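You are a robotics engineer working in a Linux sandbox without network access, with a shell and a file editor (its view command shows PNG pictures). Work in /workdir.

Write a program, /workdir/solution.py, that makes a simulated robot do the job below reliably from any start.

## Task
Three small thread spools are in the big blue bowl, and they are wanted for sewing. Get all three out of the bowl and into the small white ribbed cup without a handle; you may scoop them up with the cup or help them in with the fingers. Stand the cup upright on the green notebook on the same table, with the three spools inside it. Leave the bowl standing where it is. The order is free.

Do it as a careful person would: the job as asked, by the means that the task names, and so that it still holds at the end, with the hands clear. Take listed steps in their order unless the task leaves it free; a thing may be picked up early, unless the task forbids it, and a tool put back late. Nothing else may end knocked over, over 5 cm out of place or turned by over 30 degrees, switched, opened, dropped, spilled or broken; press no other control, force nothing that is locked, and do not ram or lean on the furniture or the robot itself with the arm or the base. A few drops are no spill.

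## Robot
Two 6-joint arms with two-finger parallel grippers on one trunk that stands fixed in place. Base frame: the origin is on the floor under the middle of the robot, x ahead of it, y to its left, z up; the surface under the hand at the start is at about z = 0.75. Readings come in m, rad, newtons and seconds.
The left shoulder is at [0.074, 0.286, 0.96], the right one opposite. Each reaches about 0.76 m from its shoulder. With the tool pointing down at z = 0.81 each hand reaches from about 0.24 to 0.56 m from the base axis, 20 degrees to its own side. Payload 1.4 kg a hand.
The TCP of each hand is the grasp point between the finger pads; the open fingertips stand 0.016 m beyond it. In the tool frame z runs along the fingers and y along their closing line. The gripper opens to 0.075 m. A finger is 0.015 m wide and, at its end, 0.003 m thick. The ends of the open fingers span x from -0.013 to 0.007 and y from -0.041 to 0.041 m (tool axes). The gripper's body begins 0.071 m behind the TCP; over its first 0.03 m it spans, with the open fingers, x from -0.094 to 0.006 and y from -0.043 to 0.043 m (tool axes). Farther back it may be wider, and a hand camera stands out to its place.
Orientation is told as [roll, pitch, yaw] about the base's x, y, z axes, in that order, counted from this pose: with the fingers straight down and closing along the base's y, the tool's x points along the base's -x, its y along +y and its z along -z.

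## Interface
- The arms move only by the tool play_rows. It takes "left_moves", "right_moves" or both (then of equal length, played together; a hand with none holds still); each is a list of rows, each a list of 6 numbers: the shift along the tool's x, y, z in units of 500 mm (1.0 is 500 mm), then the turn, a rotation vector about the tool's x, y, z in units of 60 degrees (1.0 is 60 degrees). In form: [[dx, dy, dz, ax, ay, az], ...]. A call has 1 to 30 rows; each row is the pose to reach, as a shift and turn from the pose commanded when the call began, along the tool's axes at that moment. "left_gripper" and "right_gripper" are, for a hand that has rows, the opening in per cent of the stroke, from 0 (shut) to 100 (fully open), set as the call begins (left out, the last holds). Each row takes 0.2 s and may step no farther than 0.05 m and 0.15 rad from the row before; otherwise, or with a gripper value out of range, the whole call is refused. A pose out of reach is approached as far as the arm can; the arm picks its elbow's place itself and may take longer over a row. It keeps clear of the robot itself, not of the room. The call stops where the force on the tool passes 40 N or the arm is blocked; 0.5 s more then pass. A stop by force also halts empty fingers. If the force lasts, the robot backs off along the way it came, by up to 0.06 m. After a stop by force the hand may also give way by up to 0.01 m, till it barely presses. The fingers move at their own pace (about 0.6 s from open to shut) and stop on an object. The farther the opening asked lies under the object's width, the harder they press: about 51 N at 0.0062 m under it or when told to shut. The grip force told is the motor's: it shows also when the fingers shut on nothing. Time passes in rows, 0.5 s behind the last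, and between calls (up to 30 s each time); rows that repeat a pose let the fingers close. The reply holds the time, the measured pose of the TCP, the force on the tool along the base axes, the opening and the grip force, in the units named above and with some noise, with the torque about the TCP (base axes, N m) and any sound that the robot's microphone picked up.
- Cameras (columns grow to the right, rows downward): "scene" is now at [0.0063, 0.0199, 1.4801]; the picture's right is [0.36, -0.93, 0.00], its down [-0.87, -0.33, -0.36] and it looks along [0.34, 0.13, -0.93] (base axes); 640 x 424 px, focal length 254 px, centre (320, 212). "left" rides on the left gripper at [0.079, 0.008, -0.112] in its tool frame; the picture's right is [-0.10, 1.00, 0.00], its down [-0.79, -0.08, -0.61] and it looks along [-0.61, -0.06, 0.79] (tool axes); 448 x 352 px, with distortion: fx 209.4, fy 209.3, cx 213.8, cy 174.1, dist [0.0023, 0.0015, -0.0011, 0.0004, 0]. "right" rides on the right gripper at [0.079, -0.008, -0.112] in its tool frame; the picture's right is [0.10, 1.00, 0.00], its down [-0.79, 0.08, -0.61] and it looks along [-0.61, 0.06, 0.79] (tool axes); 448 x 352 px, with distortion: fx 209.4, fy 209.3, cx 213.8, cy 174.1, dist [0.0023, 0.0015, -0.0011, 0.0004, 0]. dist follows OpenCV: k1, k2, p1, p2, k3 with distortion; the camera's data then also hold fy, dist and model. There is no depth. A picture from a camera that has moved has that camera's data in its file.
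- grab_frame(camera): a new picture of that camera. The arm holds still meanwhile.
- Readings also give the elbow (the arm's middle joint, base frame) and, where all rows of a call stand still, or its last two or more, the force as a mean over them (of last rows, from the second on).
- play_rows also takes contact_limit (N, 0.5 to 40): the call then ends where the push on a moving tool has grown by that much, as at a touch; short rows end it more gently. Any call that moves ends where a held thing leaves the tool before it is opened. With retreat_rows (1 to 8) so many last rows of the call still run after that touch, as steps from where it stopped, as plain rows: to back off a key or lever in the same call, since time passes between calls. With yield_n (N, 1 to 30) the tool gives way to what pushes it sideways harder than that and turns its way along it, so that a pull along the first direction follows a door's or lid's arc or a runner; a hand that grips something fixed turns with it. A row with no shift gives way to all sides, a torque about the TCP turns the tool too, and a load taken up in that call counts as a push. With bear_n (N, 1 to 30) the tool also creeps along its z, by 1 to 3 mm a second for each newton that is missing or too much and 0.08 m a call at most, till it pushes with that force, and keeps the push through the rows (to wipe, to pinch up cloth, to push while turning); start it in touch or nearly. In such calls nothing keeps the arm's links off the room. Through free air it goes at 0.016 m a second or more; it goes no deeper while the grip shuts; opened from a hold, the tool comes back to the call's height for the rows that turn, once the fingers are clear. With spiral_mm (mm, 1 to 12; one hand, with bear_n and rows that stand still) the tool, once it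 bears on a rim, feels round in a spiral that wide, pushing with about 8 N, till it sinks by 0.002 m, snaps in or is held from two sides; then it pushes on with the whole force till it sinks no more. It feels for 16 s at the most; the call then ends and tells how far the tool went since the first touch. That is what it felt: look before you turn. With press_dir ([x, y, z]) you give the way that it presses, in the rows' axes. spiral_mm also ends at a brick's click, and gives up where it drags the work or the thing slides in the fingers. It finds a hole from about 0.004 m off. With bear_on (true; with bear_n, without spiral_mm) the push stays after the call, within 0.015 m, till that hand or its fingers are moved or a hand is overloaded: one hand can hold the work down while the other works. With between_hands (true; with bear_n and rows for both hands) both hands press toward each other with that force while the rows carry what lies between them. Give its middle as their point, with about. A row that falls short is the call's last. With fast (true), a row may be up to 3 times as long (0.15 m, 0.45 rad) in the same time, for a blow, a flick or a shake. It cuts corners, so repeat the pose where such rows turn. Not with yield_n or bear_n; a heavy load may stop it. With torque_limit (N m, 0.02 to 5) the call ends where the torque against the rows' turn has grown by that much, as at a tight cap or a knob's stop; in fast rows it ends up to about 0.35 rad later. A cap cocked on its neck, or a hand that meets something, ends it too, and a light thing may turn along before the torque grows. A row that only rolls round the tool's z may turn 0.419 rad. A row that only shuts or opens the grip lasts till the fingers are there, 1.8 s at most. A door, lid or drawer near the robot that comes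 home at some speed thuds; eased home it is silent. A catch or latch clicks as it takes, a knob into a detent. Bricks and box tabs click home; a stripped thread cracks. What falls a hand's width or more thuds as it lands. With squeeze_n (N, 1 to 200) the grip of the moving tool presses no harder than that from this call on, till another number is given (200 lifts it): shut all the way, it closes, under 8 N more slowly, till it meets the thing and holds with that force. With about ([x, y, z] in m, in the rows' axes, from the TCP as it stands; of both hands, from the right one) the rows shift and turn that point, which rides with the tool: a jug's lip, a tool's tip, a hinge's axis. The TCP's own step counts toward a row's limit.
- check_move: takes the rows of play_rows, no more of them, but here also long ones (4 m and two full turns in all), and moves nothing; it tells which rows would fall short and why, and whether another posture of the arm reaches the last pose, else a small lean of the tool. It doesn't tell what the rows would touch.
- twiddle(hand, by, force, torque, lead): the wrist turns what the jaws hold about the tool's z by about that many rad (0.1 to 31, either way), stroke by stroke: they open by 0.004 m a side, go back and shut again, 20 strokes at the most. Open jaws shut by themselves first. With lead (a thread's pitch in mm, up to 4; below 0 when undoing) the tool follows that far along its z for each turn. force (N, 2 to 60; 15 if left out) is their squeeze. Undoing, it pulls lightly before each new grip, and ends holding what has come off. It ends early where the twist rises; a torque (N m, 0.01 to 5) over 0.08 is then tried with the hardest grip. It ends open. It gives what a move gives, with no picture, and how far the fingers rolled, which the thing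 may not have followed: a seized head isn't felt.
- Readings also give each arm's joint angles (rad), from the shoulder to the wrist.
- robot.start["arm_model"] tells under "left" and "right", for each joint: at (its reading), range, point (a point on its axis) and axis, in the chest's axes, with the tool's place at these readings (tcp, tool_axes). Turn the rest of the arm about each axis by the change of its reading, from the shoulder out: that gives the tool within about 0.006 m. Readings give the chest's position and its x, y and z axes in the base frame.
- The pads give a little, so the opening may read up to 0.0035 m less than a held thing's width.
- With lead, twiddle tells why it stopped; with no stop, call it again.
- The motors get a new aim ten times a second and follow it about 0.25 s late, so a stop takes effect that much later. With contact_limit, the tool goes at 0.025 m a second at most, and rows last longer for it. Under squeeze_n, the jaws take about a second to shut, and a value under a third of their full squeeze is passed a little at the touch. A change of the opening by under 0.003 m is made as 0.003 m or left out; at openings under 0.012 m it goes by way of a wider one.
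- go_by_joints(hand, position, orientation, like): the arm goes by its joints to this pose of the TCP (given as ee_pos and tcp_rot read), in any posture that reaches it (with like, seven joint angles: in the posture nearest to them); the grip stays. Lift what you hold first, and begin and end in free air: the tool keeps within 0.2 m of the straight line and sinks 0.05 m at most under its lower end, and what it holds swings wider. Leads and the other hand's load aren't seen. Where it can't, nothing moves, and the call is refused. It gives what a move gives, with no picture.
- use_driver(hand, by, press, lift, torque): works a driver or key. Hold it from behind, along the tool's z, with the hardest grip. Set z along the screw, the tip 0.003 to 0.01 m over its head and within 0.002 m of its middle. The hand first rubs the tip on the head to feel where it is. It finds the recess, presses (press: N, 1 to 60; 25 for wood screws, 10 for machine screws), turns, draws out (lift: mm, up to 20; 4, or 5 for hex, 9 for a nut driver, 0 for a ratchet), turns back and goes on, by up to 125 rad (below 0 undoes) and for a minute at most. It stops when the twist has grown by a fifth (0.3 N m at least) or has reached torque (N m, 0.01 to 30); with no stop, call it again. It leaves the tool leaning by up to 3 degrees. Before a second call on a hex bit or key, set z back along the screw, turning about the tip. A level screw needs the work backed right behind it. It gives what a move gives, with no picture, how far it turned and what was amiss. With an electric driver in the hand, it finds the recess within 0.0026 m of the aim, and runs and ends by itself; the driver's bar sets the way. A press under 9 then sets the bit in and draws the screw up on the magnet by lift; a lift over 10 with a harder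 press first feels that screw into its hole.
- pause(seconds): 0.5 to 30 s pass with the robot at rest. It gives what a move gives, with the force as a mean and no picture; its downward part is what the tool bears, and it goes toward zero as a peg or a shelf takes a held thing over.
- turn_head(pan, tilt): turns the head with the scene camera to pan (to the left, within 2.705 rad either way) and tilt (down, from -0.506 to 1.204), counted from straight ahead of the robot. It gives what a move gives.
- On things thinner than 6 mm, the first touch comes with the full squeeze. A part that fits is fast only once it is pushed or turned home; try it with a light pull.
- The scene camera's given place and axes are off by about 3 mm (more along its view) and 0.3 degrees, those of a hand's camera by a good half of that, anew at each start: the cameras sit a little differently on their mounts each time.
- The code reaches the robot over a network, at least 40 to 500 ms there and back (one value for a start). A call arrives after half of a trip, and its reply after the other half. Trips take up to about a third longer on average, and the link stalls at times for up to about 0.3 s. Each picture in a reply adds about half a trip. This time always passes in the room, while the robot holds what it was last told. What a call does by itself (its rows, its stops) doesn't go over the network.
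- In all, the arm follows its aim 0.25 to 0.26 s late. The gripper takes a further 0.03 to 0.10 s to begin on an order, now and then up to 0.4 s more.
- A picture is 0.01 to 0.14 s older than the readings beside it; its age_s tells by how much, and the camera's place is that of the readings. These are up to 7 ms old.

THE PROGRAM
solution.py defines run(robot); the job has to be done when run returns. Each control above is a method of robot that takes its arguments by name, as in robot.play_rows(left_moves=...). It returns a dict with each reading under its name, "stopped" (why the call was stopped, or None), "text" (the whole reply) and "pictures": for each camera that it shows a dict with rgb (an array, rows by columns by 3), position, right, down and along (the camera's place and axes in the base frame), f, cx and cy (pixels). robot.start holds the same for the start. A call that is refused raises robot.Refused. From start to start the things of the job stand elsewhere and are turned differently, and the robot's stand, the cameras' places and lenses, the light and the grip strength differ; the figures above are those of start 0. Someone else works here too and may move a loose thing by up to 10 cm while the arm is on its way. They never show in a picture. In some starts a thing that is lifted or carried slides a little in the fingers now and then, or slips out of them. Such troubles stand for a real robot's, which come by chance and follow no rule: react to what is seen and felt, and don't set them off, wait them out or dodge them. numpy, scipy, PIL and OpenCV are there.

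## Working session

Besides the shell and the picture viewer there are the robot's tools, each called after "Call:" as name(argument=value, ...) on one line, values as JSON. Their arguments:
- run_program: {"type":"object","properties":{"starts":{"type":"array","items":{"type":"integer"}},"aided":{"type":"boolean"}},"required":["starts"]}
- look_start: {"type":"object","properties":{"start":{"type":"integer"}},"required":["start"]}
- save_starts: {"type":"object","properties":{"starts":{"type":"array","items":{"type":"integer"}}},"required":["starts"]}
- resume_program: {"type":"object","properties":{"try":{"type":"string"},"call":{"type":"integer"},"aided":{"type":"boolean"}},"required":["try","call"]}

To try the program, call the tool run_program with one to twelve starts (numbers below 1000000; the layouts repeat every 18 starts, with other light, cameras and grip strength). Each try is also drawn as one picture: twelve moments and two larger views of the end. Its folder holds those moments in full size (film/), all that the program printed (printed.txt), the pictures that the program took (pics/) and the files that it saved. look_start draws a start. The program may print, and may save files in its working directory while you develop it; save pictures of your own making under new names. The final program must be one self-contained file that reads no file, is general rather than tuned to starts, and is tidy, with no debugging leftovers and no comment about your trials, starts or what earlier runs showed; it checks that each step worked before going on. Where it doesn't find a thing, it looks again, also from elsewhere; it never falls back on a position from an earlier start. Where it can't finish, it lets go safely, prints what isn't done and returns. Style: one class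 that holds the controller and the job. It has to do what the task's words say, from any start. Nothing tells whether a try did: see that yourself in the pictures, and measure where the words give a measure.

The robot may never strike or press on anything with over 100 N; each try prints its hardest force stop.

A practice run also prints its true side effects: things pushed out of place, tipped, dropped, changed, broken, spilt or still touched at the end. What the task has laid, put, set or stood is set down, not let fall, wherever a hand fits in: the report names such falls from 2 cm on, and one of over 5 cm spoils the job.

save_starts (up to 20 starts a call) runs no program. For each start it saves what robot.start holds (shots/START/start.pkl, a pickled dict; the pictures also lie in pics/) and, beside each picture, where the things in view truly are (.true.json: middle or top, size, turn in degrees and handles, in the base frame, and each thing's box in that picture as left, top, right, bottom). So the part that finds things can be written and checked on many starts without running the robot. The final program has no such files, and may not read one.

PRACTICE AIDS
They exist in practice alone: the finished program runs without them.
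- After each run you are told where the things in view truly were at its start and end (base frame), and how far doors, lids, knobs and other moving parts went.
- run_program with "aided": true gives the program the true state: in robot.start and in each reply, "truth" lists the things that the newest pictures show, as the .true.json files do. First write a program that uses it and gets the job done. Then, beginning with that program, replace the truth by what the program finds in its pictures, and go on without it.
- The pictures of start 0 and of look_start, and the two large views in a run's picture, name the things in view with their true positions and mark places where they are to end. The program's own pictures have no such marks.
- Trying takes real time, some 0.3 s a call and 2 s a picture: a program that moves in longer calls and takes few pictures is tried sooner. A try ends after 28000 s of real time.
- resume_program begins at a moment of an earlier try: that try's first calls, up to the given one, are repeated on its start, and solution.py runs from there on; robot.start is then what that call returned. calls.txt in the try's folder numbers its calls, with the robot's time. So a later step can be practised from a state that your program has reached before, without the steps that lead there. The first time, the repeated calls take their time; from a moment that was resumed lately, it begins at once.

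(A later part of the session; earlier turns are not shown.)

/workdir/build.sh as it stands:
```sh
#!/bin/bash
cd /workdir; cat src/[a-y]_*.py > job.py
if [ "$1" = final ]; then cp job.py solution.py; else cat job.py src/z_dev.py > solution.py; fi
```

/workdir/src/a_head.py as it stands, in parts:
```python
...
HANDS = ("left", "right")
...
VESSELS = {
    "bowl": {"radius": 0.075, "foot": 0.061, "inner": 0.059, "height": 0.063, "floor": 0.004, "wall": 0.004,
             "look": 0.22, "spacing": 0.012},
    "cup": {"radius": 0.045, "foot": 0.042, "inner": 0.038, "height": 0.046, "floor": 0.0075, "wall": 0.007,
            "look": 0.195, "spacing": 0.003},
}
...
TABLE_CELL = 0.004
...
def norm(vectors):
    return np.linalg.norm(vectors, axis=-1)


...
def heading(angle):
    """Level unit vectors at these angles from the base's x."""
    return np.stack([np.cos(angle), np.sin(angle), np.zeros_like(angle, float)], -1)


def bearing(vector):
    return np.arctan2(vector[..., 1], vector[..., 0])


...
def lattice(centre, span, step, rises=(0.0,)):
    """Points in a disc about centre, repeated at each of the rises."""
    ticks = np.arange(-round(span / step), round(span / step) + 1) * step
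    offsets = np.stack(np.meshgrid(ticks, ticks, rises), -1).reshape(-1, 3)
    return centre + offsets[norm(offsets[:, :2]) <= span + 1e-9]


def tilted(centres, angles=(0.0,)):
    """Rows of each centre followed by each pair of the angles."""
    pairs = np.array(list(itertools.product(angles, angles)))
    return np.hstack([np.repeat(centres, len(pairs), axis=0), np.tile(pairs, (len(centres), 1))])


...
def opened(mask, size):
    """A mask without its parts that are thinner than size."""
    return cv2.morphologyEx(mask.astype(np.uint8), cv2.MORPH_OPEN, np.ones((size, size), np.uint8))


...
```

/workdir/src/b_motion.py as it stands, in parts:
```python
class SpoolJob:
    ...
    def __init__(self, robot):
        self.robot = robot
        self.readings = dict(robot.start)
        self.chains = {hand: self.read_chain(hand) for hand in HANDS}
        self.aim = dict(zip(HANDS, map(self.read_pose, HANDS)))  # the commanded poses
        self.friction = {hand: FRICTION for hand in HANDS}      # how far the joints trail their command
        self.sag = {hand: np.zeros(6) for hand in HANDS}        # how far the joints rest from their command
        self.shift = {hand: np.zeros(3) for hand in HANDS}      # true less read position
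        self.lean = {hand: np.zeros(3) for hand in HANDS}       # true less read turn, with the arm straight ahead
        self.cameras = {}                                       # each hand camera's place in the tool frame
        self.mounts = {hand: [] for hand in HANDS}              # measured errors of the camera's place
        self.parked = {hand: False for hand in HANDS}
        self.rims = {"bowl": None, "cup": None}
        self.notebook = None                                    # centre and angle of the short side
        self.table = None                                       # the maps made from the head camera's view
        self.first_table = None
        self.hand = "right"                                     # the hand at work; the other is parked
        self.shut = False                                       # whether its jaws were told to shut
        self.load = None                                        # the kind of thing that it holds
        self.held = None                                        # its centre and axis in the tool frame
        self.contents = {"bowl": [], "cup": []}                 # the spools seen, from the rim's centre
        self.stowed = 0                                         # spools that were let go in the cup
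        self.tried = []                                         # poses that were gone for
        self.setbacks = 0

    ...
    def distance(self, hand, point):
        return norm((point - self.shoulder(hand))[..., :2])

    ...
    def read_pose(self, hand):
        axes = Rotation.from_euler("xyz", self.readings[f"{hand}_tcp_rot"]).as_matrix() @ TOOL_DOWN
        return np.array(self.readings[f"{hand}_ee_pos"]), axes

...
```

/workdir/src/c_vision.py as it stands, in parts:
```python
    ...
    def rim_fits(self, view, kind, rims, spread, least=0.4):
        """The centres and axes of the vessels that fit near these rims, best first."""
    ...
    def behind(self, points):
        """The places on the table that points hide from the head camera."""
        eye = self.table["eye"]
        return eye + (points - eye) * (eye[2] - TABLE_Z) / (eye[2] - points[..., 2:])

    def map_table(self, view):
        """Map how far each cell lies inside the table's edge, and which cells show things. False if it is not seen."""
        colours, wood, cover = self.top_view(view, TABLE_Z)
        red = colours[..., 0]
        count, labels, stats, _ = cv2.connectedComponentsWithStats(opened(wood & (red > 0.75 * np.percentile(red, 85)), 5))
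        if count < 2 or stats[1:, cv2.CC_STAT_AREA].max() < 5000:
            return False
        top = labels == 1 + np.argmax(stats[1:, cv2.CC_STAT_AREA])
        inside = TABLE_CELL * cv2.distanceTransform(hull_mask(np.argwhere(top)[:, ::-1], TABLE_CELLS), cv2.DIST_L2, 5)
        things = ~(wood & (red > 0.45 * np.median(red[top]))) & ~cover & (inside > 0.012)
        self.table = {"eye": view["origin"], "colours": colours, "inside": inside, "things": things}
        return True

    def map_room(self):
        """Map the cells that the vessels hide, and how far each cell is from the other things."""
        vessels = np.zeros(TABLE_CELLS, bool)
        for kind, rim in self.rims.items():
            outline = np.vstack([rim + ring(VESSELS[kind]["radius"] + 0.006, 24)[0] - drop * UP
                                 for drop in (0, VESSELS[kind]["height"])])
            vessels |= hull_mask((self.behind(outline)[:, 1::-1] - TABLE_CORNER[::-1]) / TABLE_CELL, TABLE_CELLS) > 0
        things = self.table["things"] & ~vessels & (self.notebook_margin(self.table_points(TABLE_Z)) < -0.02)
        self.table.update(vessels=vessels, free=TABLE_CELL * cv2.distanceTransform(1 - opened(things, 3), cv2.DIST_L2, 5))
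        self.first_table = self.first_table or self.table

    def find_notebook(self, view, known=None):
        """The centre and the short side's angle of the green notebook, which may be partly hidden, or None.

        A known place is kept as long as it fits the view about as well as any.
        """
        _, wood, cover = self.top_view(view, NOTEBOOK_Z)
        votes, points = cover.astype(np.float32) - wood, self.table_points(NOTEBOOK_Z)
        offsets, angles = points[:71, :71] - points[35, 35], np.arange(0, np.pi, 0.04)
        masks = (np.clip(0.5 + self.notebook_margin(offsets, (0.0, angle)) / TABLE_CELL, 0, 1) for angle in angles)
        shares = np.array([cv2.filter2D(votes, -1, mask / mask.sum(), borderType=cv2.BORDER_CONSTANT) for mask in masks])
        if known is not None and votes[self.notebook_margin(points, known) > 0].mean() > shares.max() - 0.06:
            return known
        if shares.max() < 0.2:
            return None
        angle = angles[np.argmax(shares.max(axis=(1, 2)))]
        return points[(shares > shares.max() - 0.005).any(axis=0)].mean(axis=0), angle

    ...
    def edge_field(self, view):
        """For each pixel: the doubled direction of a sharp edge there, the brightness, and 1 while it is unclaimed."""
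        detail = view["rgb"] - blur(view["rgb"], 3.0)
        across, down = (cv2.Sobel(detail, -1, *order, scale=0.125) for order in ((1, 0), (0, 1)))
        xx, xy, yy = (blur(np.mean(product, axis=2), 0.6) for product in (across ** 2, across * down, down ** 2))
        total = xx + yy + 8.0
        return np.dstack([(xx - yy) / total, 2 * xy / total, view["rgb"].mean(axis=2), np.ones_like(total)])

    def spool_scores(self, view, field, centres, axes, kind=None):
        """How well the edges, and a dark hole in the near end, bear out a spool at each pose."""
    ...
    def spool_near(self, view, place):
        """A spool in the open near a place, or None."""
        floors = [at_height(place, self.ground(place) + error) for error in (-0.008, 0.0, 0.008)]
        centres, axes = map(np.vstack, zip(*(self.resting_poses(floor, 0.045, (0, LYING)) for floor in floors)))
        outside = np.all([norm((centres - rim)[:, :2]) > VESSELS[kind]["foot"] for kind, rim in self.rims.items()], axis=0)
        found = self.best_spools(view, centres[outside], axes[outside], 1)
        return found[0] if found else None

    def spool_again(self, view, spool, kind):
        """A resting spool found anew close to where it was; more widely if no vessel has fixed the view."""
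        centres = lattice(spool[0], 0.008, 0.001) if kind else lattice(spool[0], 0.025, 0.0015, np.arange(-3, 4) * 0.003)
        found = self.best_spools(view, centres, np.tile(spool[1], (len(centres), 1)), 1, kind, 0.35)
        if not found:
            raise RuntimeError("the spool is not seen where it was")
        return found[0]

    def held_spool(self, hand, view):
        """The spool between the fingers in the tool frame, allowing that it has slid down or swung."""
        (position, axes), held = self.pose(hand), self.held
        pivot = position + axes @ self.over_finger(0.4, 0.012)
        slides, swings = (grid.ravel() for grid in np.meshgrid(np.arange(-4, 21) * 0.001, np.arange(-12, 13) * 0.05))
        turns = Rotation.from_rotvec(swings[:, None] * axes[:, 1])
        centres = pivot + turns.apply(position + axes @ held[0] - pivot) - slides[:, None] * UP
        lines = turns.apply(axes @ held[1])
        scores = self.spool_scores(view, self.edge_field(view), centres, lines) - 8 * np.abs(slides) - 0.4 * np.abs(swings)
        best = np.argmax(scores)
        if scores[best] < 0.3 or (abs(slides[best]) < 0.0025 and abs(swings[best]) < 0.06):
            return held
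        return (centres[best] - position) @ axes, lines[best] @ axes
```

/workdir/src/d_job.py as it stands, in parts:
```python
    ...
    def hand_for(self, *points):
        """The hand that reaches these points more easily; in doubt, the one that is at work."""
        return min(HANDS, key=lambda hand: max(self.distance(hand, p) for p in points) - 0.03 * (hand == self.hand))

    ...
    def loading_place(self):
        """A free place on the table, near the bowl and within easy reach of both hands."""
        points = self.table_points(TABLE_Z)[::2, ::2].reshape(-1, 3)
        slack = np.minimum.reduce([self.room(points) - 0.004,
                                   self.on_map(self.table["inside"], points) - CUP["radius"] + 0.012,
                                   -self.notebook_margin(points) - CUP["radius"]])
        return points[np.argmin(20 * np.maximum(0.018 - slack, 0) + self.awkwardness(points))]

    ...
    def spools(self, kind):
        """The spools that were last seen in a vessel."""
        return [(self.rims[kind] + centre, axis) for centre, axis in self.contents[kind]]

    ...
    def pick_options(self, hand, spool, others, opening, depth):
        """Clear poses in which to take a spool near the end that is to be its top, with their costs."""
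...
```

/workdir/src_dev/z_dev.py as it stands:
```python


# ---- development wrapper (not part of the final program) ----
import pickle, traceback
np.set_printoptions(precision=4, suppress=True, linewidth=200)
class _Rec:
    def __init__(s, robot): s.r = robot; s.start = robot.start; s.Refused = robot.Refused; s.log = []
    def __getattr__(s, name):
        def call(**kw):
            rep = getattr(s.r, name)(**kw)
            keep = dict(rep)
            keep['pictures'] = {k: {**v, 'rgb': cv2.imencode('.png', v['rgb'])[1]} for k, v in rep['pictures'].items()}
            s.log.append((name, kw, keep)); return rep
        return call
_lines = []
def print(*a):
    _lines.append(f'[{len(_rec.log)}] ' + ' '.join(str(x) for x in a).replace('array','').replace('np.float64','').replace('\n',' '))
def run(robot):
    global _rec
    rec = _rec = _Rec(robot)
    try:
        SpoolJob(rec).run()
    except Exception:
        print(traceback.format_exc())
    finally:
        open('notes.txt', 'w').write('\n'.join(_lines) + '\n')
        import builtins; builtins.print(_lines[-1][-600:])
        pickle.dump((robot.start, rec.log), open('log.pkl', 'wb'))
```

```bash
cd /workdir && cat -n src/d_job.py
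```

```text
     1	    # ------------------------------------------------------------------ planning
     2	
     3	    def hand_points(self, opening):
     4	        """Points on the fingers, the gripper's body and the camera's housing, in the tool frame."""
     5	        points = [CAMERA_POINT + 0.02 * (2 * np.array(corner) - 1) for corner in np.ndindex(2, 2, 2)]
     6	        points += itertools.product(np.linspace(-0.094, 0.006, 8), np.linspace(-0.043, 0.043, 7), (-0.071,))
     7	        for rise, width, thickness in np.vstack(np.linspace(FINGER_SECTIONS[:-1], FINGER_SECTIONS[1:], 4)):
     8	            faces = np.outer((1, -1), (opening / 2, opening / 2 + thickness)).ravel()
     9	            points += itertools.product(0.006 - np.linspace(0, width, 4), faces, (0.016 - rise,))
    10	        return np.unique(np.round(points, 5), axis=0)
    11	
    12	    def over_finger(self, tilt, depth):
    13	        """The point in the tool frame that lies midway across the fingers, a depth above their ends."""
    14	        upward = tool_axes(0.0, tilt).T @ UP
    15	        middle = unit(np.array([-0.42, 0.0, -1.0]))
    16	        return FINGERTIP + middle * (depth - 0.005 * abs(np.sin(tilt))) / (middle @ upward)
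    17	
    18	    def underside(self, axes):
    19	        """The way from the TCP to the middle of where the held thing would stand, with the tool at these axes."""
    20	        centre, axis = axes @ self.held[0], axes @ self.held[1]
    21	        if self.load == "spool":
    22	            return centre - self.spool_height(axis) * UP
    23	        return centre - CUP["height"] * axis - CUP["foot"] * norm(axis[:2]) * UP
    24	
    25	    def wall_gap(self, points, kind):
    26	        """The distance of points from a vessel's wall."""
    27	        vessel, rim = VESSELS[kind], self.rims[kind]
    28	        half = vessel["wall"] / 2
    29	        top = np.array([vessel["radius"] - half, -half])
    30	        down = np.array([vessel["inner"] + half, vessel["floor"] - vessel["height"]]) - top
    31	        offset = np.stack([norm((points - rim)[..., :2]), points[..., 2] - rim[2]], -1) - top
    32	        return norm(offset - np.clip(offset @ down / (down @ down), 0, 1)[..., None] * down) - half
    33	
    34	    def spool_gap(self, points, spool):
    35	        """The distance of points from a spool; negative inside it."""
    36	        along = (points - spool[0]) @ spool[1]
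    37	        across = norm(points - spool[0] - along[..., None] * spool[1])
    38	        beyond = np.stack([np.abs(along) - SPOOL_HALF, across - SPOOL_RADIUS], -1)
    39	        return norm(np.maximum(beyond, 0)) + np.minimum(beyond.max(axis=-1), 0)
    40	
    41	    def clearance(self, points, spools, kinds=("bowl", "cup")):
    42	        """How close each set of points comes to these spools and vessels."""
    43	        gaps = [self.wall_gap(points, kind) for kind in kinds] + [self.spool_gap(points, s) for s in spools]
    44	        return np.min(gaps, axis=(0, -1))
    45	
    46	    def clutter_cost(self, points):
    47	        """A cost for points that may be near other things: both over them and in line with them from the head."""
    48	        gaps = np.maximum(self.on_map(self.table["free"], points), self.on_map(self.table["free"], self.behind(points)))
    49	        return 150 * max(0.02 - gaps.min(), 0)
    50	
    51	    def cheapest(self, hand, options, lift):
    52	        """Of (cost, pose, ...) options, the cheapest that can be reached, also when lifted.
    53	
    54	        A pose costs more for each time that one like it was gone for already.
    55	        """
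    56	
    57	        def cost(option):
    58	            position, axes = option[1]
    59	            return option[0] + 1.5 * sum(norm(position - p) < 0.012 and np.trace(axes.T @ a) > 2.85 for p, a in self.tried)
    60	
    61	        for option in sorted(options, key=cost):
    62	            position, axes = option[1]
    63	            if self.reaches(hand, position + lift * UP, axes) and self.reaches(hand, position, axes):
    64	                self.tried.append(option[1])
    65	                return option
    66	        raise RuntimeError(f"the work is out of the {hand} hand's reach")
    67	
    68	    def hand_for(self, *points):
    69	        """The hand that reaches these points more easily; in doubt, the one that is at work."""
    70	        return min(HANDS, key=lambda hand: max(self.distance(hand, p) for p in points) - 0.03 * (hand == self.hand))
    71	
    72	    def room(self, points):
    73	        """How far a cup at these points would be from the bowl and the other things."""
    74	        from_bowl = norm((points - self.rims["bowl"])[..., :2]) - BOWL["radius"]
    75	        return np.minimum(self.on_map(self.table["free"], points), from_bowl) - CUP["radius"]
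    76	
    77	    def awkwardness(self, points):
    78	        """How unhandy these places are for filling the cup and for carrying it on."""
    79	        cost = norm((points - self.rims["bowl"])[..., :2])
    80	        for hand, easy in (("right", 0.44), ("left", 0.5)):
    81	            distance = self.distance(hand, points)
    82	            cost += 2 * np.maximum(distance - easy, 0) + 2 * np.maximum(0.33 - distance, 0)
    83	        return cost
    84	
    85	    def loading_place(self):
    86	        """A free place on the table, near the bowl and within easy reach of both hands."""
    87	        points = self.table_points(TABLE_Z)[::2, ::2].reshape(-1, 3)
    88	        slack = np.minimum.reduce([self.room(points) - 0.004,
    89	                                   self.on_map(self.table["inside"], points) - CUP["radius"] + 0.012,
    90	                                   -self.notebook_margin(points) - CUP["radius"]])
    91	        return points[np.argmin(20 * np.maximum(0.018 - slack, 0) + self.awkwardness(points))]
    92	
    93	    def cup_route(self, start, goal):
    94	        """Points, a short way apart, along which the cup stays over the table and clear of things."""
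    95	        bends = lattice((start + goal) / 2, 0.3, 0.012)
    96	        parts = np.linspace(0, 1, 31)[:, None, None]
    97	        tracks = (1 - parts) ** 2 * start + 2 * parts * (1 - parts) * bends + parts ** 2 * goal
    98	        tight = np.maximum(0.025 - self.room(tracks), 0)
    99	        overhang = np.maximum(0.04 - self.on_map(self.table["inside"], tracks), 0)
   100	        length = norm(np.diff(tracks, axis=0)).sum(axis=0)
   101	        cost = length + 3000 * np.mean(tight ** 2, axis=0) + 1000 * np.mean(overhang ** 2, axis=0)
   102	        best = np.argmin(cost)
   103	        return tracks[np.linspace(0, 30, 2 + int(length[best] / 0.05)).round().astype(int), best]
   104	
   105	    def spools(self, kind):
   106	        """The spools that were last seen in a vessel."""
   107	        return [(self.rims[kind] + centre, axis) for centre, axis in self.contents[kind]]
   108	
   109	    def next_slot(self):
   110	        """Where the next spool should stand, from the cup's centre, so that a gap stays for a finger."""
   111	        rim = self.rims["cup"]
   112	        side = heading(self.azimuth("left", rim) + np.pi / 2)
   113	        gap = bearing(-side if side @ (self.rims["bowl"] - rim) > 0 else side)
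   114	        for angle in (np.pi, 1.25, -1.25, 0.0):
   115	            slot = 0.0205 * heading(gap + angle)
   116	            if all(norm((centre - slot)[:2]) > 0.02 for centre, _ in self.contents["cup"]):
   117	                break
   118	        return slot
   119	
   120	    # ------------------------------------------------------------------ looking closely
   121	
   122	    def look_at(self, hand, point, distance, roll=0.0):
   123	        """The open hand's view of a point from a distance, from as nearly above as the arm reaches."""
   124	        ahead = self.cameras[hand]["origin"] + distance * SIGHT
   125	        for tilt in np.arange(-0.15, 0.9, 0.1):
   126	            axes = tool_axes(self.azimuth(hand, point), tilt) @ turn(roll * UP)
   127	            if self.reaches(hand, point - axes @ ahead, axes):
   128	                break
   129	        self.travel(hand, point - axes @ ahead, axes, STROKE)
   130	        return self.hand_view(hand)
   131	
   132	    def inspect(self, kind, expected, hand=None):
   133	        """Count the spools in a vessel, from other sides too while fewer are seen than expected."""
   134	        rim, spools = self.rims[kind], []
   135	        hand = hand or self.hand_for(rim)
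   136	        second = other_hand(hand) if self.distance(other_hand(hand), rim) < 0.58 else hand
   137	        for eye, roll in ((hand, (0.0, 0.4, -0.4)[self.setbacks % 3]), (hand, 0.9), (second, -0.7)):
   138	            view = self.look_at(eye, rim, VESSELS[kind]["look"], roll)
   139	            self.anchor(eye, view, kind)
   140	            spools = max(self.spools_in(view, kind), spools, key=len)
   141	            if len(spools) >= expected:
   142	                break
   143	        self.contents[kind] = [(centre - rim, axis) for centre, axis in spools]
   144	        return len(spools)
   145	
   146	    def find_stray(self):
   147	        """A spool that has fallen on the table or the notebook, or None."""
   148	        self.survey()
   149	        now, first = self.table, self.first_table
   150	        change = norm(now["colours"] - first["colours"]) * ~(now["vessels"] | first["vessels"]) * (now["inside"] > 0)
   151	        change = (blur(change, 2.5) - blur(change, 10.0)).ravel()
   152	        points = self.table_points(TABLE_Z).reshape(-1, 3)
   153	        places = [points[i] for i in peaks(points, change, 0.05, 5) if change[i] > 6]
   154	        places += [self.behind(rim + VESSELS[kind]["radius"] * heading(bearing(rim))) for kind, rim in self.rims.items()]
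   155	        for place in places:
   156	            hand = self.hand_for(place)
   157	            if self.distance(hand, place) < 0.66:
   158	                spool = self.spool_near(self.look_at(hand, place + 0.015 * UP, 0.24), place)
   159	                if spool is not None:
   160	                    return spool
   161	        return None
   162	
   163	    def home_in(self, hand, locate, *heights):
   164	        """Come down on the pose that locate(view) gives, lining up over it at each of the heights.
   165	
   166	        Returns how far above that pose the hand was held up.
   167	        """
   168	        for height, below in zip(heights, heights[1:] + (0.0,)):
   169	            for tolerance in (0.0025, 0.0025, 0.0035, 0.0045):
   170	                position, axes = locate(self.hand_view(hand))
   171	                error = position + height * UP - self.pose(hand)[0]
   172	                self.settle(hand, position + height * UP, axes)
   173	                if norm(error[:2]) < tolerance and abs(error[2]) < 2 * tolerance:
   174	                    break
   175	            else:
   176	                raise RuntimeError(f"the {hand} hand could not be lined up")
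   177	            left = self.lower(hand, position + below * UP, axes)
   178	            if left > 0.005:
   179	                break
   180	        return left + below
   181	
   182	    # ------------------------------------------------------------------ moving the cup
   183	
   184	    def pinch_options(self, hand, goal):
   185	        """Poses in which to pinch the cup's wall, with their costs."""
   186	        rim, points = self.rims["cup"], self.hand_points(PINCH_OPENING)
   187	        least = max(self.easy_tilt(hand, rim, 0.35), self.easy_tilt(hand, goal, 0.35))
   188	        for swing, tilt, side, depth in itertools.product(np.arange(-1.6, 1.61, 0.1), least + np.arange(3) * 0.12, (1, -1),
   189	                                                          (0.031, 0.027, 0.023, 0.015)):
   190	            axes = tool_axes(self.azimuth(hand, rim) + swing, tilt)
   191	            position = rim + side * 0.04 * axes[:, 1] - axes @ self.over_finger(tilt, depth)
   192	            gap = self.clearance(position + points @ axes.T, self.spools("cup"), ("bowl",))
   193	            cost = 400 * max(0.003 - gap, 0) + 30 * max(0.015 - gap, 0) + self.clutter_cost(position + points @ axes.T)
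   194	            cost += 0.6 * abs(swing) + 2 * tilt + 5 * self.distance(hand, position) - 60 * depth
   195	            yield cost, (position, axes)
   196	
   197	    def take_cup(self, hand, goal):
   198	        """Pinch the cup's wall so that the hand can take it to a goal."""
   199	        self.inspect("cup", len(self.contents["cup"]), hand)
   200	        _, pose = self.cheapest(hand, self.pinch_options(hand, goal), 0.06)
   201	
   202	        def locate(view):
   203	            self.anchor(hand, view, "cup")
   204	            return pose
   205	
   206	        self.travel(hand, pose[0] + 0.06 * UP, pose[1], PINCH_OPENING)
   207	        if self.home_in(hand, locate, 0.04) > 0.007:
   208	            raise RuntimeError("a finger did not get into the cup")
   209	        self.grip(hand, "cup", (self.rims["cup"], UP))
   210	
   211	    def watch_cup(self, hand):
   212	        """Measure anew how the cup hangs in the fingers."""
   213	        (position, axes), view = self.pose(hand), self.hand_view(hand)
   214	        centres = lattice(position + axes @ self.held[0], 0.02, 0.004, np.arange(-7, 2) * 0.005)
   215	        for rim, axis in self.rim_fits(view, "cup", tilted(centres, np.arange(-2, 3) * 0.12), [0.02, 0.02, 0.02, 0.1, 0.1])[:1]:
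   216	            self.held = (rim - position) @ axes, axis @ axes
   217	
   218	    def carry_cup(self, goal):
   219	        """Take the cup, low over the table, to a place on it or on the notebook, and stand it there."""
   220	        start = self.rims["cup"]
   221	        hand = self.hand_for(start, goal)
   222	        self.take_cup(hand, goal)
   223	        route, first_axes = self.cup_route(start, goal), self.pose(hand)[1]
   224	        height = self.ground(route).max() + 0.023
   225	
   226	        def over(point, z=height):
   227	            axes = turn((self.azimuth(hand, point) - self.azimuth(hand, start)) * UP) @ first_axes
   228	            return at_height(point, z) - self.underside(axes), axes
   229	
   230	        self.settle(hand, *over(start), 0.004, 2)
   231	        for before, point in zip(route, route[1:]):
   232	            self.watch_cup(hand)
   233	            self.move(hand, [over(before), over(point)], 0.018)
   234	        self.watch_cup(hand)
   235	        if self.notebook_margin(goal) > 0:
   236	            self.notebook = self.find_notebook(self.head_view(), self.notebook) or self.notebook
   237	            goal = self.notebook[0]
   238	        self.settle(hand, *over(goal), 0.004, 2)
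   239	        self.set_down(hand, *over(goal, goal[2]))
   240	        self.survey()
   241	
   242	    # ------------------------------------------------------------------ moving spools
   243	
   244	    def pick_options(self, hand, spool, others, opening, depth):
   245	        """Clear poses in which to take a spool near the end that is to be its top, with their costs."""
   246	        (centre, axis), points = spool, self.hand_points(opening)
   247	        azimuth, floor = self.azimuth(hand, centre), centre[2] - self.spool_height(axis)
   248	        if abs(axis[2]) > 0.9:
   249	            easy = max(self.easy_tilt(hand, point, 0.3) for point in (centre, self.rims["cup"]))
   250	            grips = [(UP, tilt, 0.0185, self.over_finger(tilt, depth), 3 * tilt + 15 * max(easy - tilt, 0))
   251	                     for tilt in easy + np.arange(-4, 4) * 0.1]
   252	        else:
   253	            grips = [(top, tilt, along, self.over_finger(0.0, 0.65 * depth),
   254	                      6 + 4 * abs(tilt - np.clip(tilt, *PLACE_TILTS[0])) - 150 * along)
   255	                     for top, along in itertools.product((axis, -axis), (0.003, 0.013))
   256	                     for tilt in np.outer((1, -1), np.arange(0.8, 1.6, 0.1)).ravel()]
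   257	        for (top, tilt, along, pad, cost), yaw in itertools.product(grips, np.arange(-3.2, 3.1, 0.1)):
   258	            axes = turn_between(UP, top) @ tool_axes(azimuth + yaw, tilt)
   259	            swing = abs(wrap(bearing(axes[:, 1]) - np.pi / 2 - azimuth))
   260	            if axes[2, 2] < -0.6 and abs(axes[2, 1]) < 0.55 and swing < 1.85:
   261	                position = centre + along * top - axes @ pad
   262	                hand_there = position + points @ axes.T
   263	                gap = min(self.clearance(hand_there, others), hand_there[:, 2].min() - floor + 0.003)
   264	                if gap > 0.002:
   265	                    cost += 300 * max(0.006 - gap, 0) + 0.5 * swing + self.clutter_cost(hand_there)
   266	                    yield cost, (position, axes), (centre, top)
   267	
   268	    def choose_grip(self, spools):
   269	        """The hand, the opening and the option with which one of these spools is best taken."""
   270	        first = self.hand_for(np.mean([centre for centre, _ in spools], axis=0))
   271	        for hand, (opening, depth) in itertools.product((first, other_hand(first)), SPOOL_GRIPS):
   272	            options = [option + (index,) for index, spool in enumerate(spools)
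   273	                       for option in self.pick_options(hand, spool, spools[:index] + spools[index + 1:], opening, depth)]
   274	            with contextlib.suppress(RuntimeError):
   275	                return hand, opening, self.cheapest(hand, options, 0.078)
   276	        raise RuntimeError("the fingers have no room round any spool")
   277	
   278	    def pick_spool(self, spools, kind):
   279	        """Take the handiest of these spools, which are in the bowl or, with no kind of vessel, in the open."""
   280	        hand, opening, (_, (position, axes), spool, index) = self.choose_grip(spools)
   281	        offset = position - spool[0]
   282	
   283	        def locate(view):
   284	            nonlocal spool
   285	            if kind is not None:
   286	                self.anchor(hand, view, kind)
   287	            spool = self.spool_again(view, spool, kind)
   288	            return spool[0] + offset, axes
   289	
   290	        self.travel(hand, position + 0.06 * UP, axes, opening)
   291	        if self.home_in(hand, locate, 0.026 if spool[1][2] > 0.9 else 0.034) > 0.005:
   292	            raise RuntimeError("the fingers did not get round the spool")
   293	        self.grip(hand, "spool", spool)
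   294	        self.held = tuple(vector * [1, 0, 1] for vector in self.held)
   295	        if kind is not None:
   296	            del self.contents[kind][index]
   297	
   298	    def best_slot(self, kind, axes):
   299	        """The cost and the pose of standing the held spool in a vessel, with room round it and the fingers."""
   300	        vessel, spools = VESSELS[kind], self.spools(kind)
   301	        slots = lattice(np.zeros(3), vessel["inner"] - SPOOL_RADIUS, vessel["inner"] / 25)
   302	        positions = self.rims[kind] + (vessel["floor"] - vessel["height"] - 0.001) * UP + slots - self.underside(axes)
   303	        body = np.vstack([ring(SPOOL_RADIUS, 16)[0] + along * UP for along in (-0.02, 0, 0.02)])
   304	        body = self.held[0] + body @ turn_between(UP, unit(self.held[1])).T
   305	        gaps = np.minimum(self.clearance(positions[:, None] + body @ axes.T, spools, (kind,)),
   306	                          self.clearance(positions[:, None] + self.hand_points(HOLD_OPENING) @ axes.T, spools))
   307	        costs = 500 * np.maximum(vessel["spacing"] - gaps, 0) + 200 * norm(slots - self.next_slot() * (kind == "cup"))
   308	        return costs.min(), (positions[np.argmin(costs)], axes)
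   309	
   310	    def place_options(self, hand, kind):
   311	        """Poses in which to stand the held spool in a vessel, as upright as may be, with their costs."""
   312	        azimuth, (position, axes) = self.azimuth(hand, self.rims[kind]), self.pose(hand)
   313	        now = wrap(bearing(axes[:, 1]) - np.pi / 2 - self.azimuth(hand, position))
   314	        upright = np.arctan2(-self.held[1][0], -self.held[1][2])
   315	        for tilt in {np.clip(upright, *limits) for limits in PLACE_TILTS}:
   316	            for swing in np.arange(max(now - 2.2, -1.6), min(now + 2.2, 1.61), 0.16):
   317	                cost, pose = self.best_slot(kind, tool_axes(azimuth + swing, tilt))
   318	                yield cost + 0.2 * abs(swing) + 0.15 * abs(swing - now) + 8 * abs(tilt - upright), pose
   319	
   320	    def place_spool(self, hand, kind):
   321	        """Lift the held spool over the rims and stand it in a vessel."""
   322	        _, (goal, axes) = self.cheapest(hand, self.place_options(hand, kind), 0.075)
   323	        height = self.rims["bowl"][2] + 0.018
   324	        position, start_axes = self.pose(hand)
   325	        self.move(hand, [(at_height(position, height - self.underside(start_axes)[2]), start_axes)], 0.018)
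   326	        self.move(hand, [(at_height(goal, height - self.underside(axes)[2]), axes)], 0.025)
   327	
   328	        def locate(view):
   329	            self.anchor(hand, view, kind)
   330	            if (self.pose(hand)[0] + self.underside(axes))[2] > self.rims["cup"][2]:
   331	                self.held = self.held_spool(hand, view)
   332	            return self.best_slot(kind, axes)[1]
   333	
   334	        if self.home_in(hand, locate, 0.053, 0.024) > 0.015:
   335	            raise RuntimeError(f"the spool did not go into the {kind}")
   336	        self.set_down(hand, self.pose(hand)[0], axes)
   337	
   338	    # ------------------------------------------------------------------ the job
   339	
   340	    def load_spool(self):
   341	        """Put one more spool into the cup, or first bring the cup near. False if none is found outside it."""
   342	        missing = SPOOL_COUNT - len(self.contents["cup"])
   343	        if self.inspect("bowl", missing):
   344	            kind, spools = "bowl", self.spools("bowl")
   345	        else:
   346	            kind, spools = None, [self.find_stray() if missing else None]
   347	            if spools[0] is None:
   348	                return False
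   349	        hand, cup, place = self.hand_for(self.rims["bowl"] if kind else spools[0][0]), self.rims["cup"], self.loading_place()
   350	        handy = norm((cup - place)[:2]) < 0.04 or self.awkwardness(cup) < self.awkwardness(place) + 0.08
   351	        if handy or (kind is None and self.distance(hand, cup) < 0.5):
   352	            self.pick_spool(spools, kind)
   353	            self.place_spool(self.hand, "cup")
   354	            self.stowed = min(self.stowed + 1, SPOOL_COUNT)
   355	        else:
   356	            self.carry_cup(place)
   357	        return True
   358	
   359	    def is_delivered(self):
   360	        return self.notebook_margin(self.rims["cup"]) > CUP["radius"] + 0.008
   361	
   362	    def step(self):
   363	        """See how the job stands and do the next thing. False if there is nothing left to do."""
   364	        if min(self.inspect("cup", self.stowed), self.stowed) < SPOOL_COUNT and self.load_spool():
   365	            return True
   366	        self.survey()
   367	        if self.is_delivered():
   368	            return False
   369	        cup, goal = self.rims["cup"], self.notebook[0]
   370	        too_far = self.distance(self.hand_for(goal), cup) > 0.6
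   371	        self.carry_cup(self.loading_place() if too_far else goal)
   372	        return True
   373	
   374	    def free_hand(self):
   375	        """Set down what the hand holds, a spool back in the bowl if that can be done, and lift the hand clear."""
   376	        hand = self.hand
   377	        if self.load == "spool" and self.holds(hand):
   378	            with contextlib.suppress(RuntimeError):
   379	                self.place_spool(hand, "bowl")
   380	        if self.holds(hand):
   381	            position, axes = self.pose(hand)
   382	            foot = position + self.underside(axes)
   383	            self.set_down(hand, position - (foot[2] - self.ground(foot)) * UP, axes)
   384	        self.let_go(hand)
   385	        self.shift[hand], self.lean[hand] = np.zeros(3), np.zeros(3)
   386	
   387	    def run(self):
   388	        for hand in HANDS:
   389	            self.hand_view(hand, self.robot.start["pictures"][hand])
   390	        in_order, finished = False, False
   391	        for _ in range(MOST_STEPS):
   392	            try:
   393	                if not in_order:
   394	                    self.free_hand()
   395	                    self.survey()
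   396	                in_order, finished = True, not self.step()
   397	            except (RuntimeError, self.robot.Refused) as setback:
   398	                print(f"Setback: {setback}.")
   399	                in_order, self.setbacks = False, self.setbacks + 1
   400	            if finished:
   401	                break
   402	        else:
   403	            with contextlib.suppress(RuntimeError, self.robot.Refused):
   404	                self.free_hand()
   405	                self.park(self.hand)
   406	        self.report(finished)
   407	
   408	    def report(self, finished):
   409	        seen = len(self.contents["cup"])
   410	        if finished and seen == SPOOL_COUNT:
   411	            print("Done: the cup stands on the notebook with all three spools in it.")
   412	        else:
   413	            where = "stands on" if finished else "was not seen standing on"
   414	            print(f"Not done: {seen} of the three spools were seen in the cup, which {where} the notebook.")
   415	
   416	
   417	def run(robot):
   418	    SpoolJob(robot).run()
```

```bash
cd /workdir && cp -r src src_before_wrap && python3 - <<'EOF'
import re
def sub(path, pairs):
    s = open(path).read()
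    for a, b in pairs:
        assert s.count(a) == 1, (path, a, s.count(a))
        s = s.replace(a, b)
    open(path, "w").write(s)

sub("src/c_vision.py", [
('''        count, labels, stats, _ = cv2.connectedComponentsWithStats(opened(wood & (red > 0.75 * np.percentile(red, 85)), 5))
''','''        bright = opened(wood & (red > 0.75 * np.percentile(red, 85)), 5)
        count, labels, stats, _ = cv2.connectedComponentsWithStats(bright)
'''),
('''        self.table.update(vessels=vessels, free=TABLE_CELL * cv2.distanceTransform(1 - opened(things, 3), cv2.DIST_L2, 5))
''','''        free = TABLE_CELL * cv2.distanceTransform(1 - opened(things, 3), cv2.DIST_L2, 5)
        self.table.update(vessels=vessels, free=free)
'''),
('''        shares = np.array([cv2.filter2D(votes, -1, mask / mask.sum(), borderType=cv2.BORDER_CONSTANT) for mask in masks])
''','''        shares = np.array([cv2.filter2D(votes, -1, mask / mask.sum(), borderType=cv2.BORDER_CONSTANT)
                           for mask in masks])
'''),
('''        outside = np.all([norm((centres - rim)[:, :2]) > VESSELS[kind]["foot"] for kind, rim in self.rims.items()], axis=0)
''','''        outside = np.all([norm((centres - rim)[:, :2]) > VESSELS[kind]["foot"]
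                          for kind, rim in self.rims.items()], axis=0)
'''),
('''        centres = lattice(spool[0], 0.008, 0.001) if kind else lattice(spool[0], 0.025, 0.0015, np.arange(-3, 4) * 0.003)
''','''        search = (0.008, 0.001) if kind else (0.025, 0.0015, np.arange(-3, 4) * 0.003)
        centres = lattice(spool[0], *search)
'''),
('''        scores = self.spool_scores(view, self.edge_field(view), centres, lines) - 8 * np.abs(slides) - 0.4 * np.abs(swings)
''','''        scores = self.spool_scores(view, self.edge_field(view), centres, lines)
        scores -= 8 * np.abs(slides) + 0.4 * np.abs(swings)
'''),
])
sub("src/d_job.py", [
('''            return option[0] + 1.5 * sum(norm(position - p) < 0.012 and np.trace(axes.T @ a) > 2.85 for p, a in self.tried)
''','''            repeats = sum(norm(position - p) < 0.012 and np.trace(axes.T @ a) > 2.85 for p, a in self.tried)
            return option[0] + 1.5 * repeats
'''),
('''        places += [self.behind(rim + VESSELS[kind]["radius"] * heading(bearing(rim))) for kind, rim in self.rims.items()]
''','''        places += [self.behind(rim + VESSELS[kind]["radius"] * heading(bearing(rim)))
                   for kind, rim in self.rims.items()]
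'''),
('''        for swing, tilt, side, depth in itertools.product(np.arange(-1.6, 1.61, 0.1), least + np.arange(3) * 0.12, (1, -1),
                                                          (0.031, 0.027, 0.023, 0.015)):
''','''        swings, tilts = np.arange(-1.6, 1.61, 0.1), least + np.arange(3) * 0.12
        for swing, tilt, side, depth in itertools.product(swings, tilts, (1, -1), (0.031, 0.027, 0.023, 0.015)):
'''),
('''        for rim, axis in self.rim_fits(view, "cup", tilted(centres, np.arange(-2, 3) * 0.12), [0.02, 0.02, 0.02, 0.1, 0.1])[:1]:
''','''        rims = tilted(centres, np.arange(-2, 3) * 0.12)
        for rim, axis in self.rim_fits(view, "cup", rims, [0.02, 0.02, 0.02, 0.1, 0.1])[:1]:
'''),
('''            options = [option + (index,) for index, spool in enumerate(spools)
                       for option in self.pick_options(hand, spool, spools[:index] + spools[index + 1:], opening, depth)]
''','''            options = [option + (i,) for i, spool in enumerate(spools)
                       for option in self.pick_options(hand, spool, spools[:i] + spools[i + 1:], opening, depth)]
'''),
('''        hand, cup, place = self.hand_for(self.rims["bowl"] if kind else spools[0][0]), self.rims["cup"], self.loading_place()
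''','''        cup, place = self.rims["cup"], self.loading_place()
'''),
('''        if handy or (kind is None and self.distance(hand, cup) < 0.5):
''','''        if handy or (kind is None and self.distance(self.hand_for(spools[0][0]), cup) < 0.5):
'''),
])
sub("src/a_head.py", [
('''        self.aim = dict(zip(HANDS, map(self.read_pose, HANDS)))  # the commanded poses
''','''        self.aim = {h: self.read_pose(h) for h in HANDS}        # the commanded poses
'''),
])
EOF
./build.sh final && awk 'length>120 {print FILENAME": "FNR": "length}' solution.py; python3 -c "
import ast,sys
src=open('/workdir/solution.py').read()
t=ast.parse(src)
# unused names check
import collections
names=collections.Counter()
for n in ast.walk(t):
    if isinstance(n,ast.Name): names[n.id]+=1
    elif isinstance(n,ast.Attribute): names[n.attr]+=1
for n in t.body:
    if isinstance(n,ast.FunctionDef) and names[n.name]==0: print('unused fn',n.name)
    if isinstance(n,ast.Assign):
        for tt in n.targets:
            for x in ast.walk(tt):
                if isinstance(x,ast.Name) and names[x.id]<2: print('unused const',x.id)
    if isinstance(n,ast.ClassDef):
        for m in n.body:
            if isinstance(m,ast.FunctionDef) and names[m.name]==0: print('unused meth',m.name)
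print('ok')
"; grep -n "print\|open(\|truth\|pickle" solution.py; tail -c 200 src/b_motion.py | cat -A | tail -3; wc -l solution.py
```

```text
unused meth __init__
ok
1258:                print(f"Setback: {setback}.")
1271:            print("Done: the cup stands on the notebook with all three spools in it.")
1274:            print(f"Not done: {seen} of the three spools were seen in the cup, which {where} the notebook.")
            self.move(hand, self.arch(hand, position, tool_axes(yaw, 0.0)), 0.045)$
            self.parked[hand] = True$
$
1278 solution.pyTraceback (most recent call last):
  File "<stdin>", line 65, in <module>
  File "<stdin>", line 5, in sub
AssertionError: ('src/a_head.py', '        self.aim = dict(zip(HANDS, map(self.read_pose, HANDS)))  # the commanded poses\n', 0)
```

```bash
cd /workdir && grep -n "the commanded poses" src/*.py && python3 - <<'EOF'
p="src/b_motion.py"
s=open(p).read()
a='''        self.aim = dict(zip(HANDS, map(self.read_pose, HANDS)))  # the commanded poses
'''
b='''        self.aim = {h: self.read_pose(h) for h in HANDS}        # the commanded poses
'''
assert s.count(a)==1
open(p,"w").write(s.replace(a,b))
EOF
./build.sh final && awk 'length>120' solution.py | wc -l; diff <(cat src_before_wrap/[a-d]*.py) solution.py; python3 -c "import solution; print(solution.SpoolJob)"
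```

```text
src/b_motion.py:12:        self.aim = dict(zip(HANDS, map(self.read_pose, HANDS)))  # the commanded poses
0
253c253
<         self.aim = dict(zip(HANDS, map(self.read_pose, HANDS)))  # the commanded poses
---
>         self.aim = {h: self.read_pose(h) for h in HANDS}        # the commanded poses
638c638,639
<         count, labels, stats, _ = cv2.connectedComponentsWithStats(opened(wood & (red > 0.75 * np.percentile(red, 85)), 5))
---
>         bright = opened(wood & (red > 0.75 * np.percentile(red, 85)), 5)
>         count, labels, stats, _ = cv2.connectedComponentsWithStats(bright)
655c656,657
<         self.table.update(vessels=vessels, free=TABLE_CELL * cv2.distanceTransform(1 - opened(things, 3), cv2.DIST_L2, 5))
---
>         free = TABLE_CELL * cv2.distanceTransform(1 - opened(things, 3), cv2.DIST_L2, 5)
>         self.table.update(vessels=vessels, free=free)
667c669,670
<         shares = np.array([cv2.filter2D(votes, -1, mask / mask.sum(), borderType=cv2.BORDER_CONSTANT) for mask in masks])
---
>         shares = np.array([cv2.filter2D(votes, -1, mask / mask.sum(), borderType=cv2.BORDER_CONSTANT)
>                            for mask in masks])
826c829,830
<         outside = np.all([norm((centres - rim)[:, :2]) > VESSELS[kind]["foot"] for kind, rim in self.rims.items()], axis=0)
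---
>         outside = np.all([norm((centres - rim)[:, :2]) > VESSELS[kind]["foot"]
>                           for kind, rim in self.rims.items()], axis=0)
832c836,837
<         centres = lattice(spool[0], 0.008, 0.001) if kind else lattice(spool[0], 0.025, 0.0015, np.arange(-3, 4) * 0.003)
---
>         search = (0.008, 0.001) if kind else (0.025, 0.0015, np.arange(-3, 4) * 0.003)
>         centres = lattice(spool[0], *search)
846c851,852
<         scores = self.spool_scores(view, self.edge_field(view), centres, lines) - 8 * np.abs(slides) - 0.4 * np.abs(swings)
---
>         scores = self.spool_scores(view, self.edge_field(view), centres, lines)
>         scores -= 8 * np.abs(slides) + 0.4 * np.abs(swings)
910c916,917
<             return option[0] + 1.5 * sum(norm(position - p) < 0.012 and np.trace(axes.T @ a) > 2.85 for p, a in self.tried)
---
>             repeats = sum(norm(position - p) < 0.012 and np.trace(axes.T @ a) > 2.85 for p, a in self.tried)
>             return option[0] + 1.5 * repeats
1005c1012,1013
<         places += [self.behind(rim + VESSELS[kind]["radius"] * heading(bearing(rim))) for kind, rim in self.rims.items()]
---
>         places += [self.behind(rim + VESSELS[kind]["radius"] * heading(bearing(rim)))
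>                    for kind, rim in self.rims.items()]
1039,1040c1047,1048
<         for swing, tilt, side, depth in itertools.product(np.arange(-1.6, 1.61, 0.1), least + np.arange(3) * 0.12, (1, -1),
<                                                           (0.031, 0.027, 0.023, 0.015)):
---
>         swings, tilts = np.arange(-1.6, 1.61, 0.1), least + np.arange(3) * 0.12
>         for swing, tilt, side, depth in itertools.product(swings, tilts, (1, -1), (0.031, 0.027, 0.023, 0.015)):
1066c1074,1075
<         for rim, axis in self.rim_fits(view, "cup", tilted(centres, np.arange(-2, 3) * 0.12), [0.02, 0.02, 0.02, 0.1, 0.1])[:1]:
---
>         rims = tilted(centres, np.arange(-2, 3) * 0.12)
>         for rim, axis in self.rim_fits(view, "cup", rims, [0.02, 0.02, 0.02, 0.1, 0.1])[:1]:
1123,1124c1132,1133
<             options = [option + (index,) for index, spool in enumerate(spools)
<                        for option in self.pick_options(hand, spool, spools[:index] + spools[index + 1:], opening, depth)]
---
>             options = [option + (i,) for i, spool in enumerate(spools)
>                        for option in self.pick_options(hand, spool, spools[:i] + spools[i + 1:], opening, depth)]
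1200c1209
<         hand, cup, place = self.hand_for(self.rims["bowl"] if kind else spools[0][0]), self.rims["cup"], self.loading_place()
---
>         cup, place = self.rims["cup"], self.loading_place()
1202c1211
<         if handy or (kind is None and self.distance(hand, cup) < 0.5):
---
>         if handy or (kind is None and self.distance(self.hand_for(spools[0][0]), cup) < 0.5):
<class 'solution.SpoolJob'>
```

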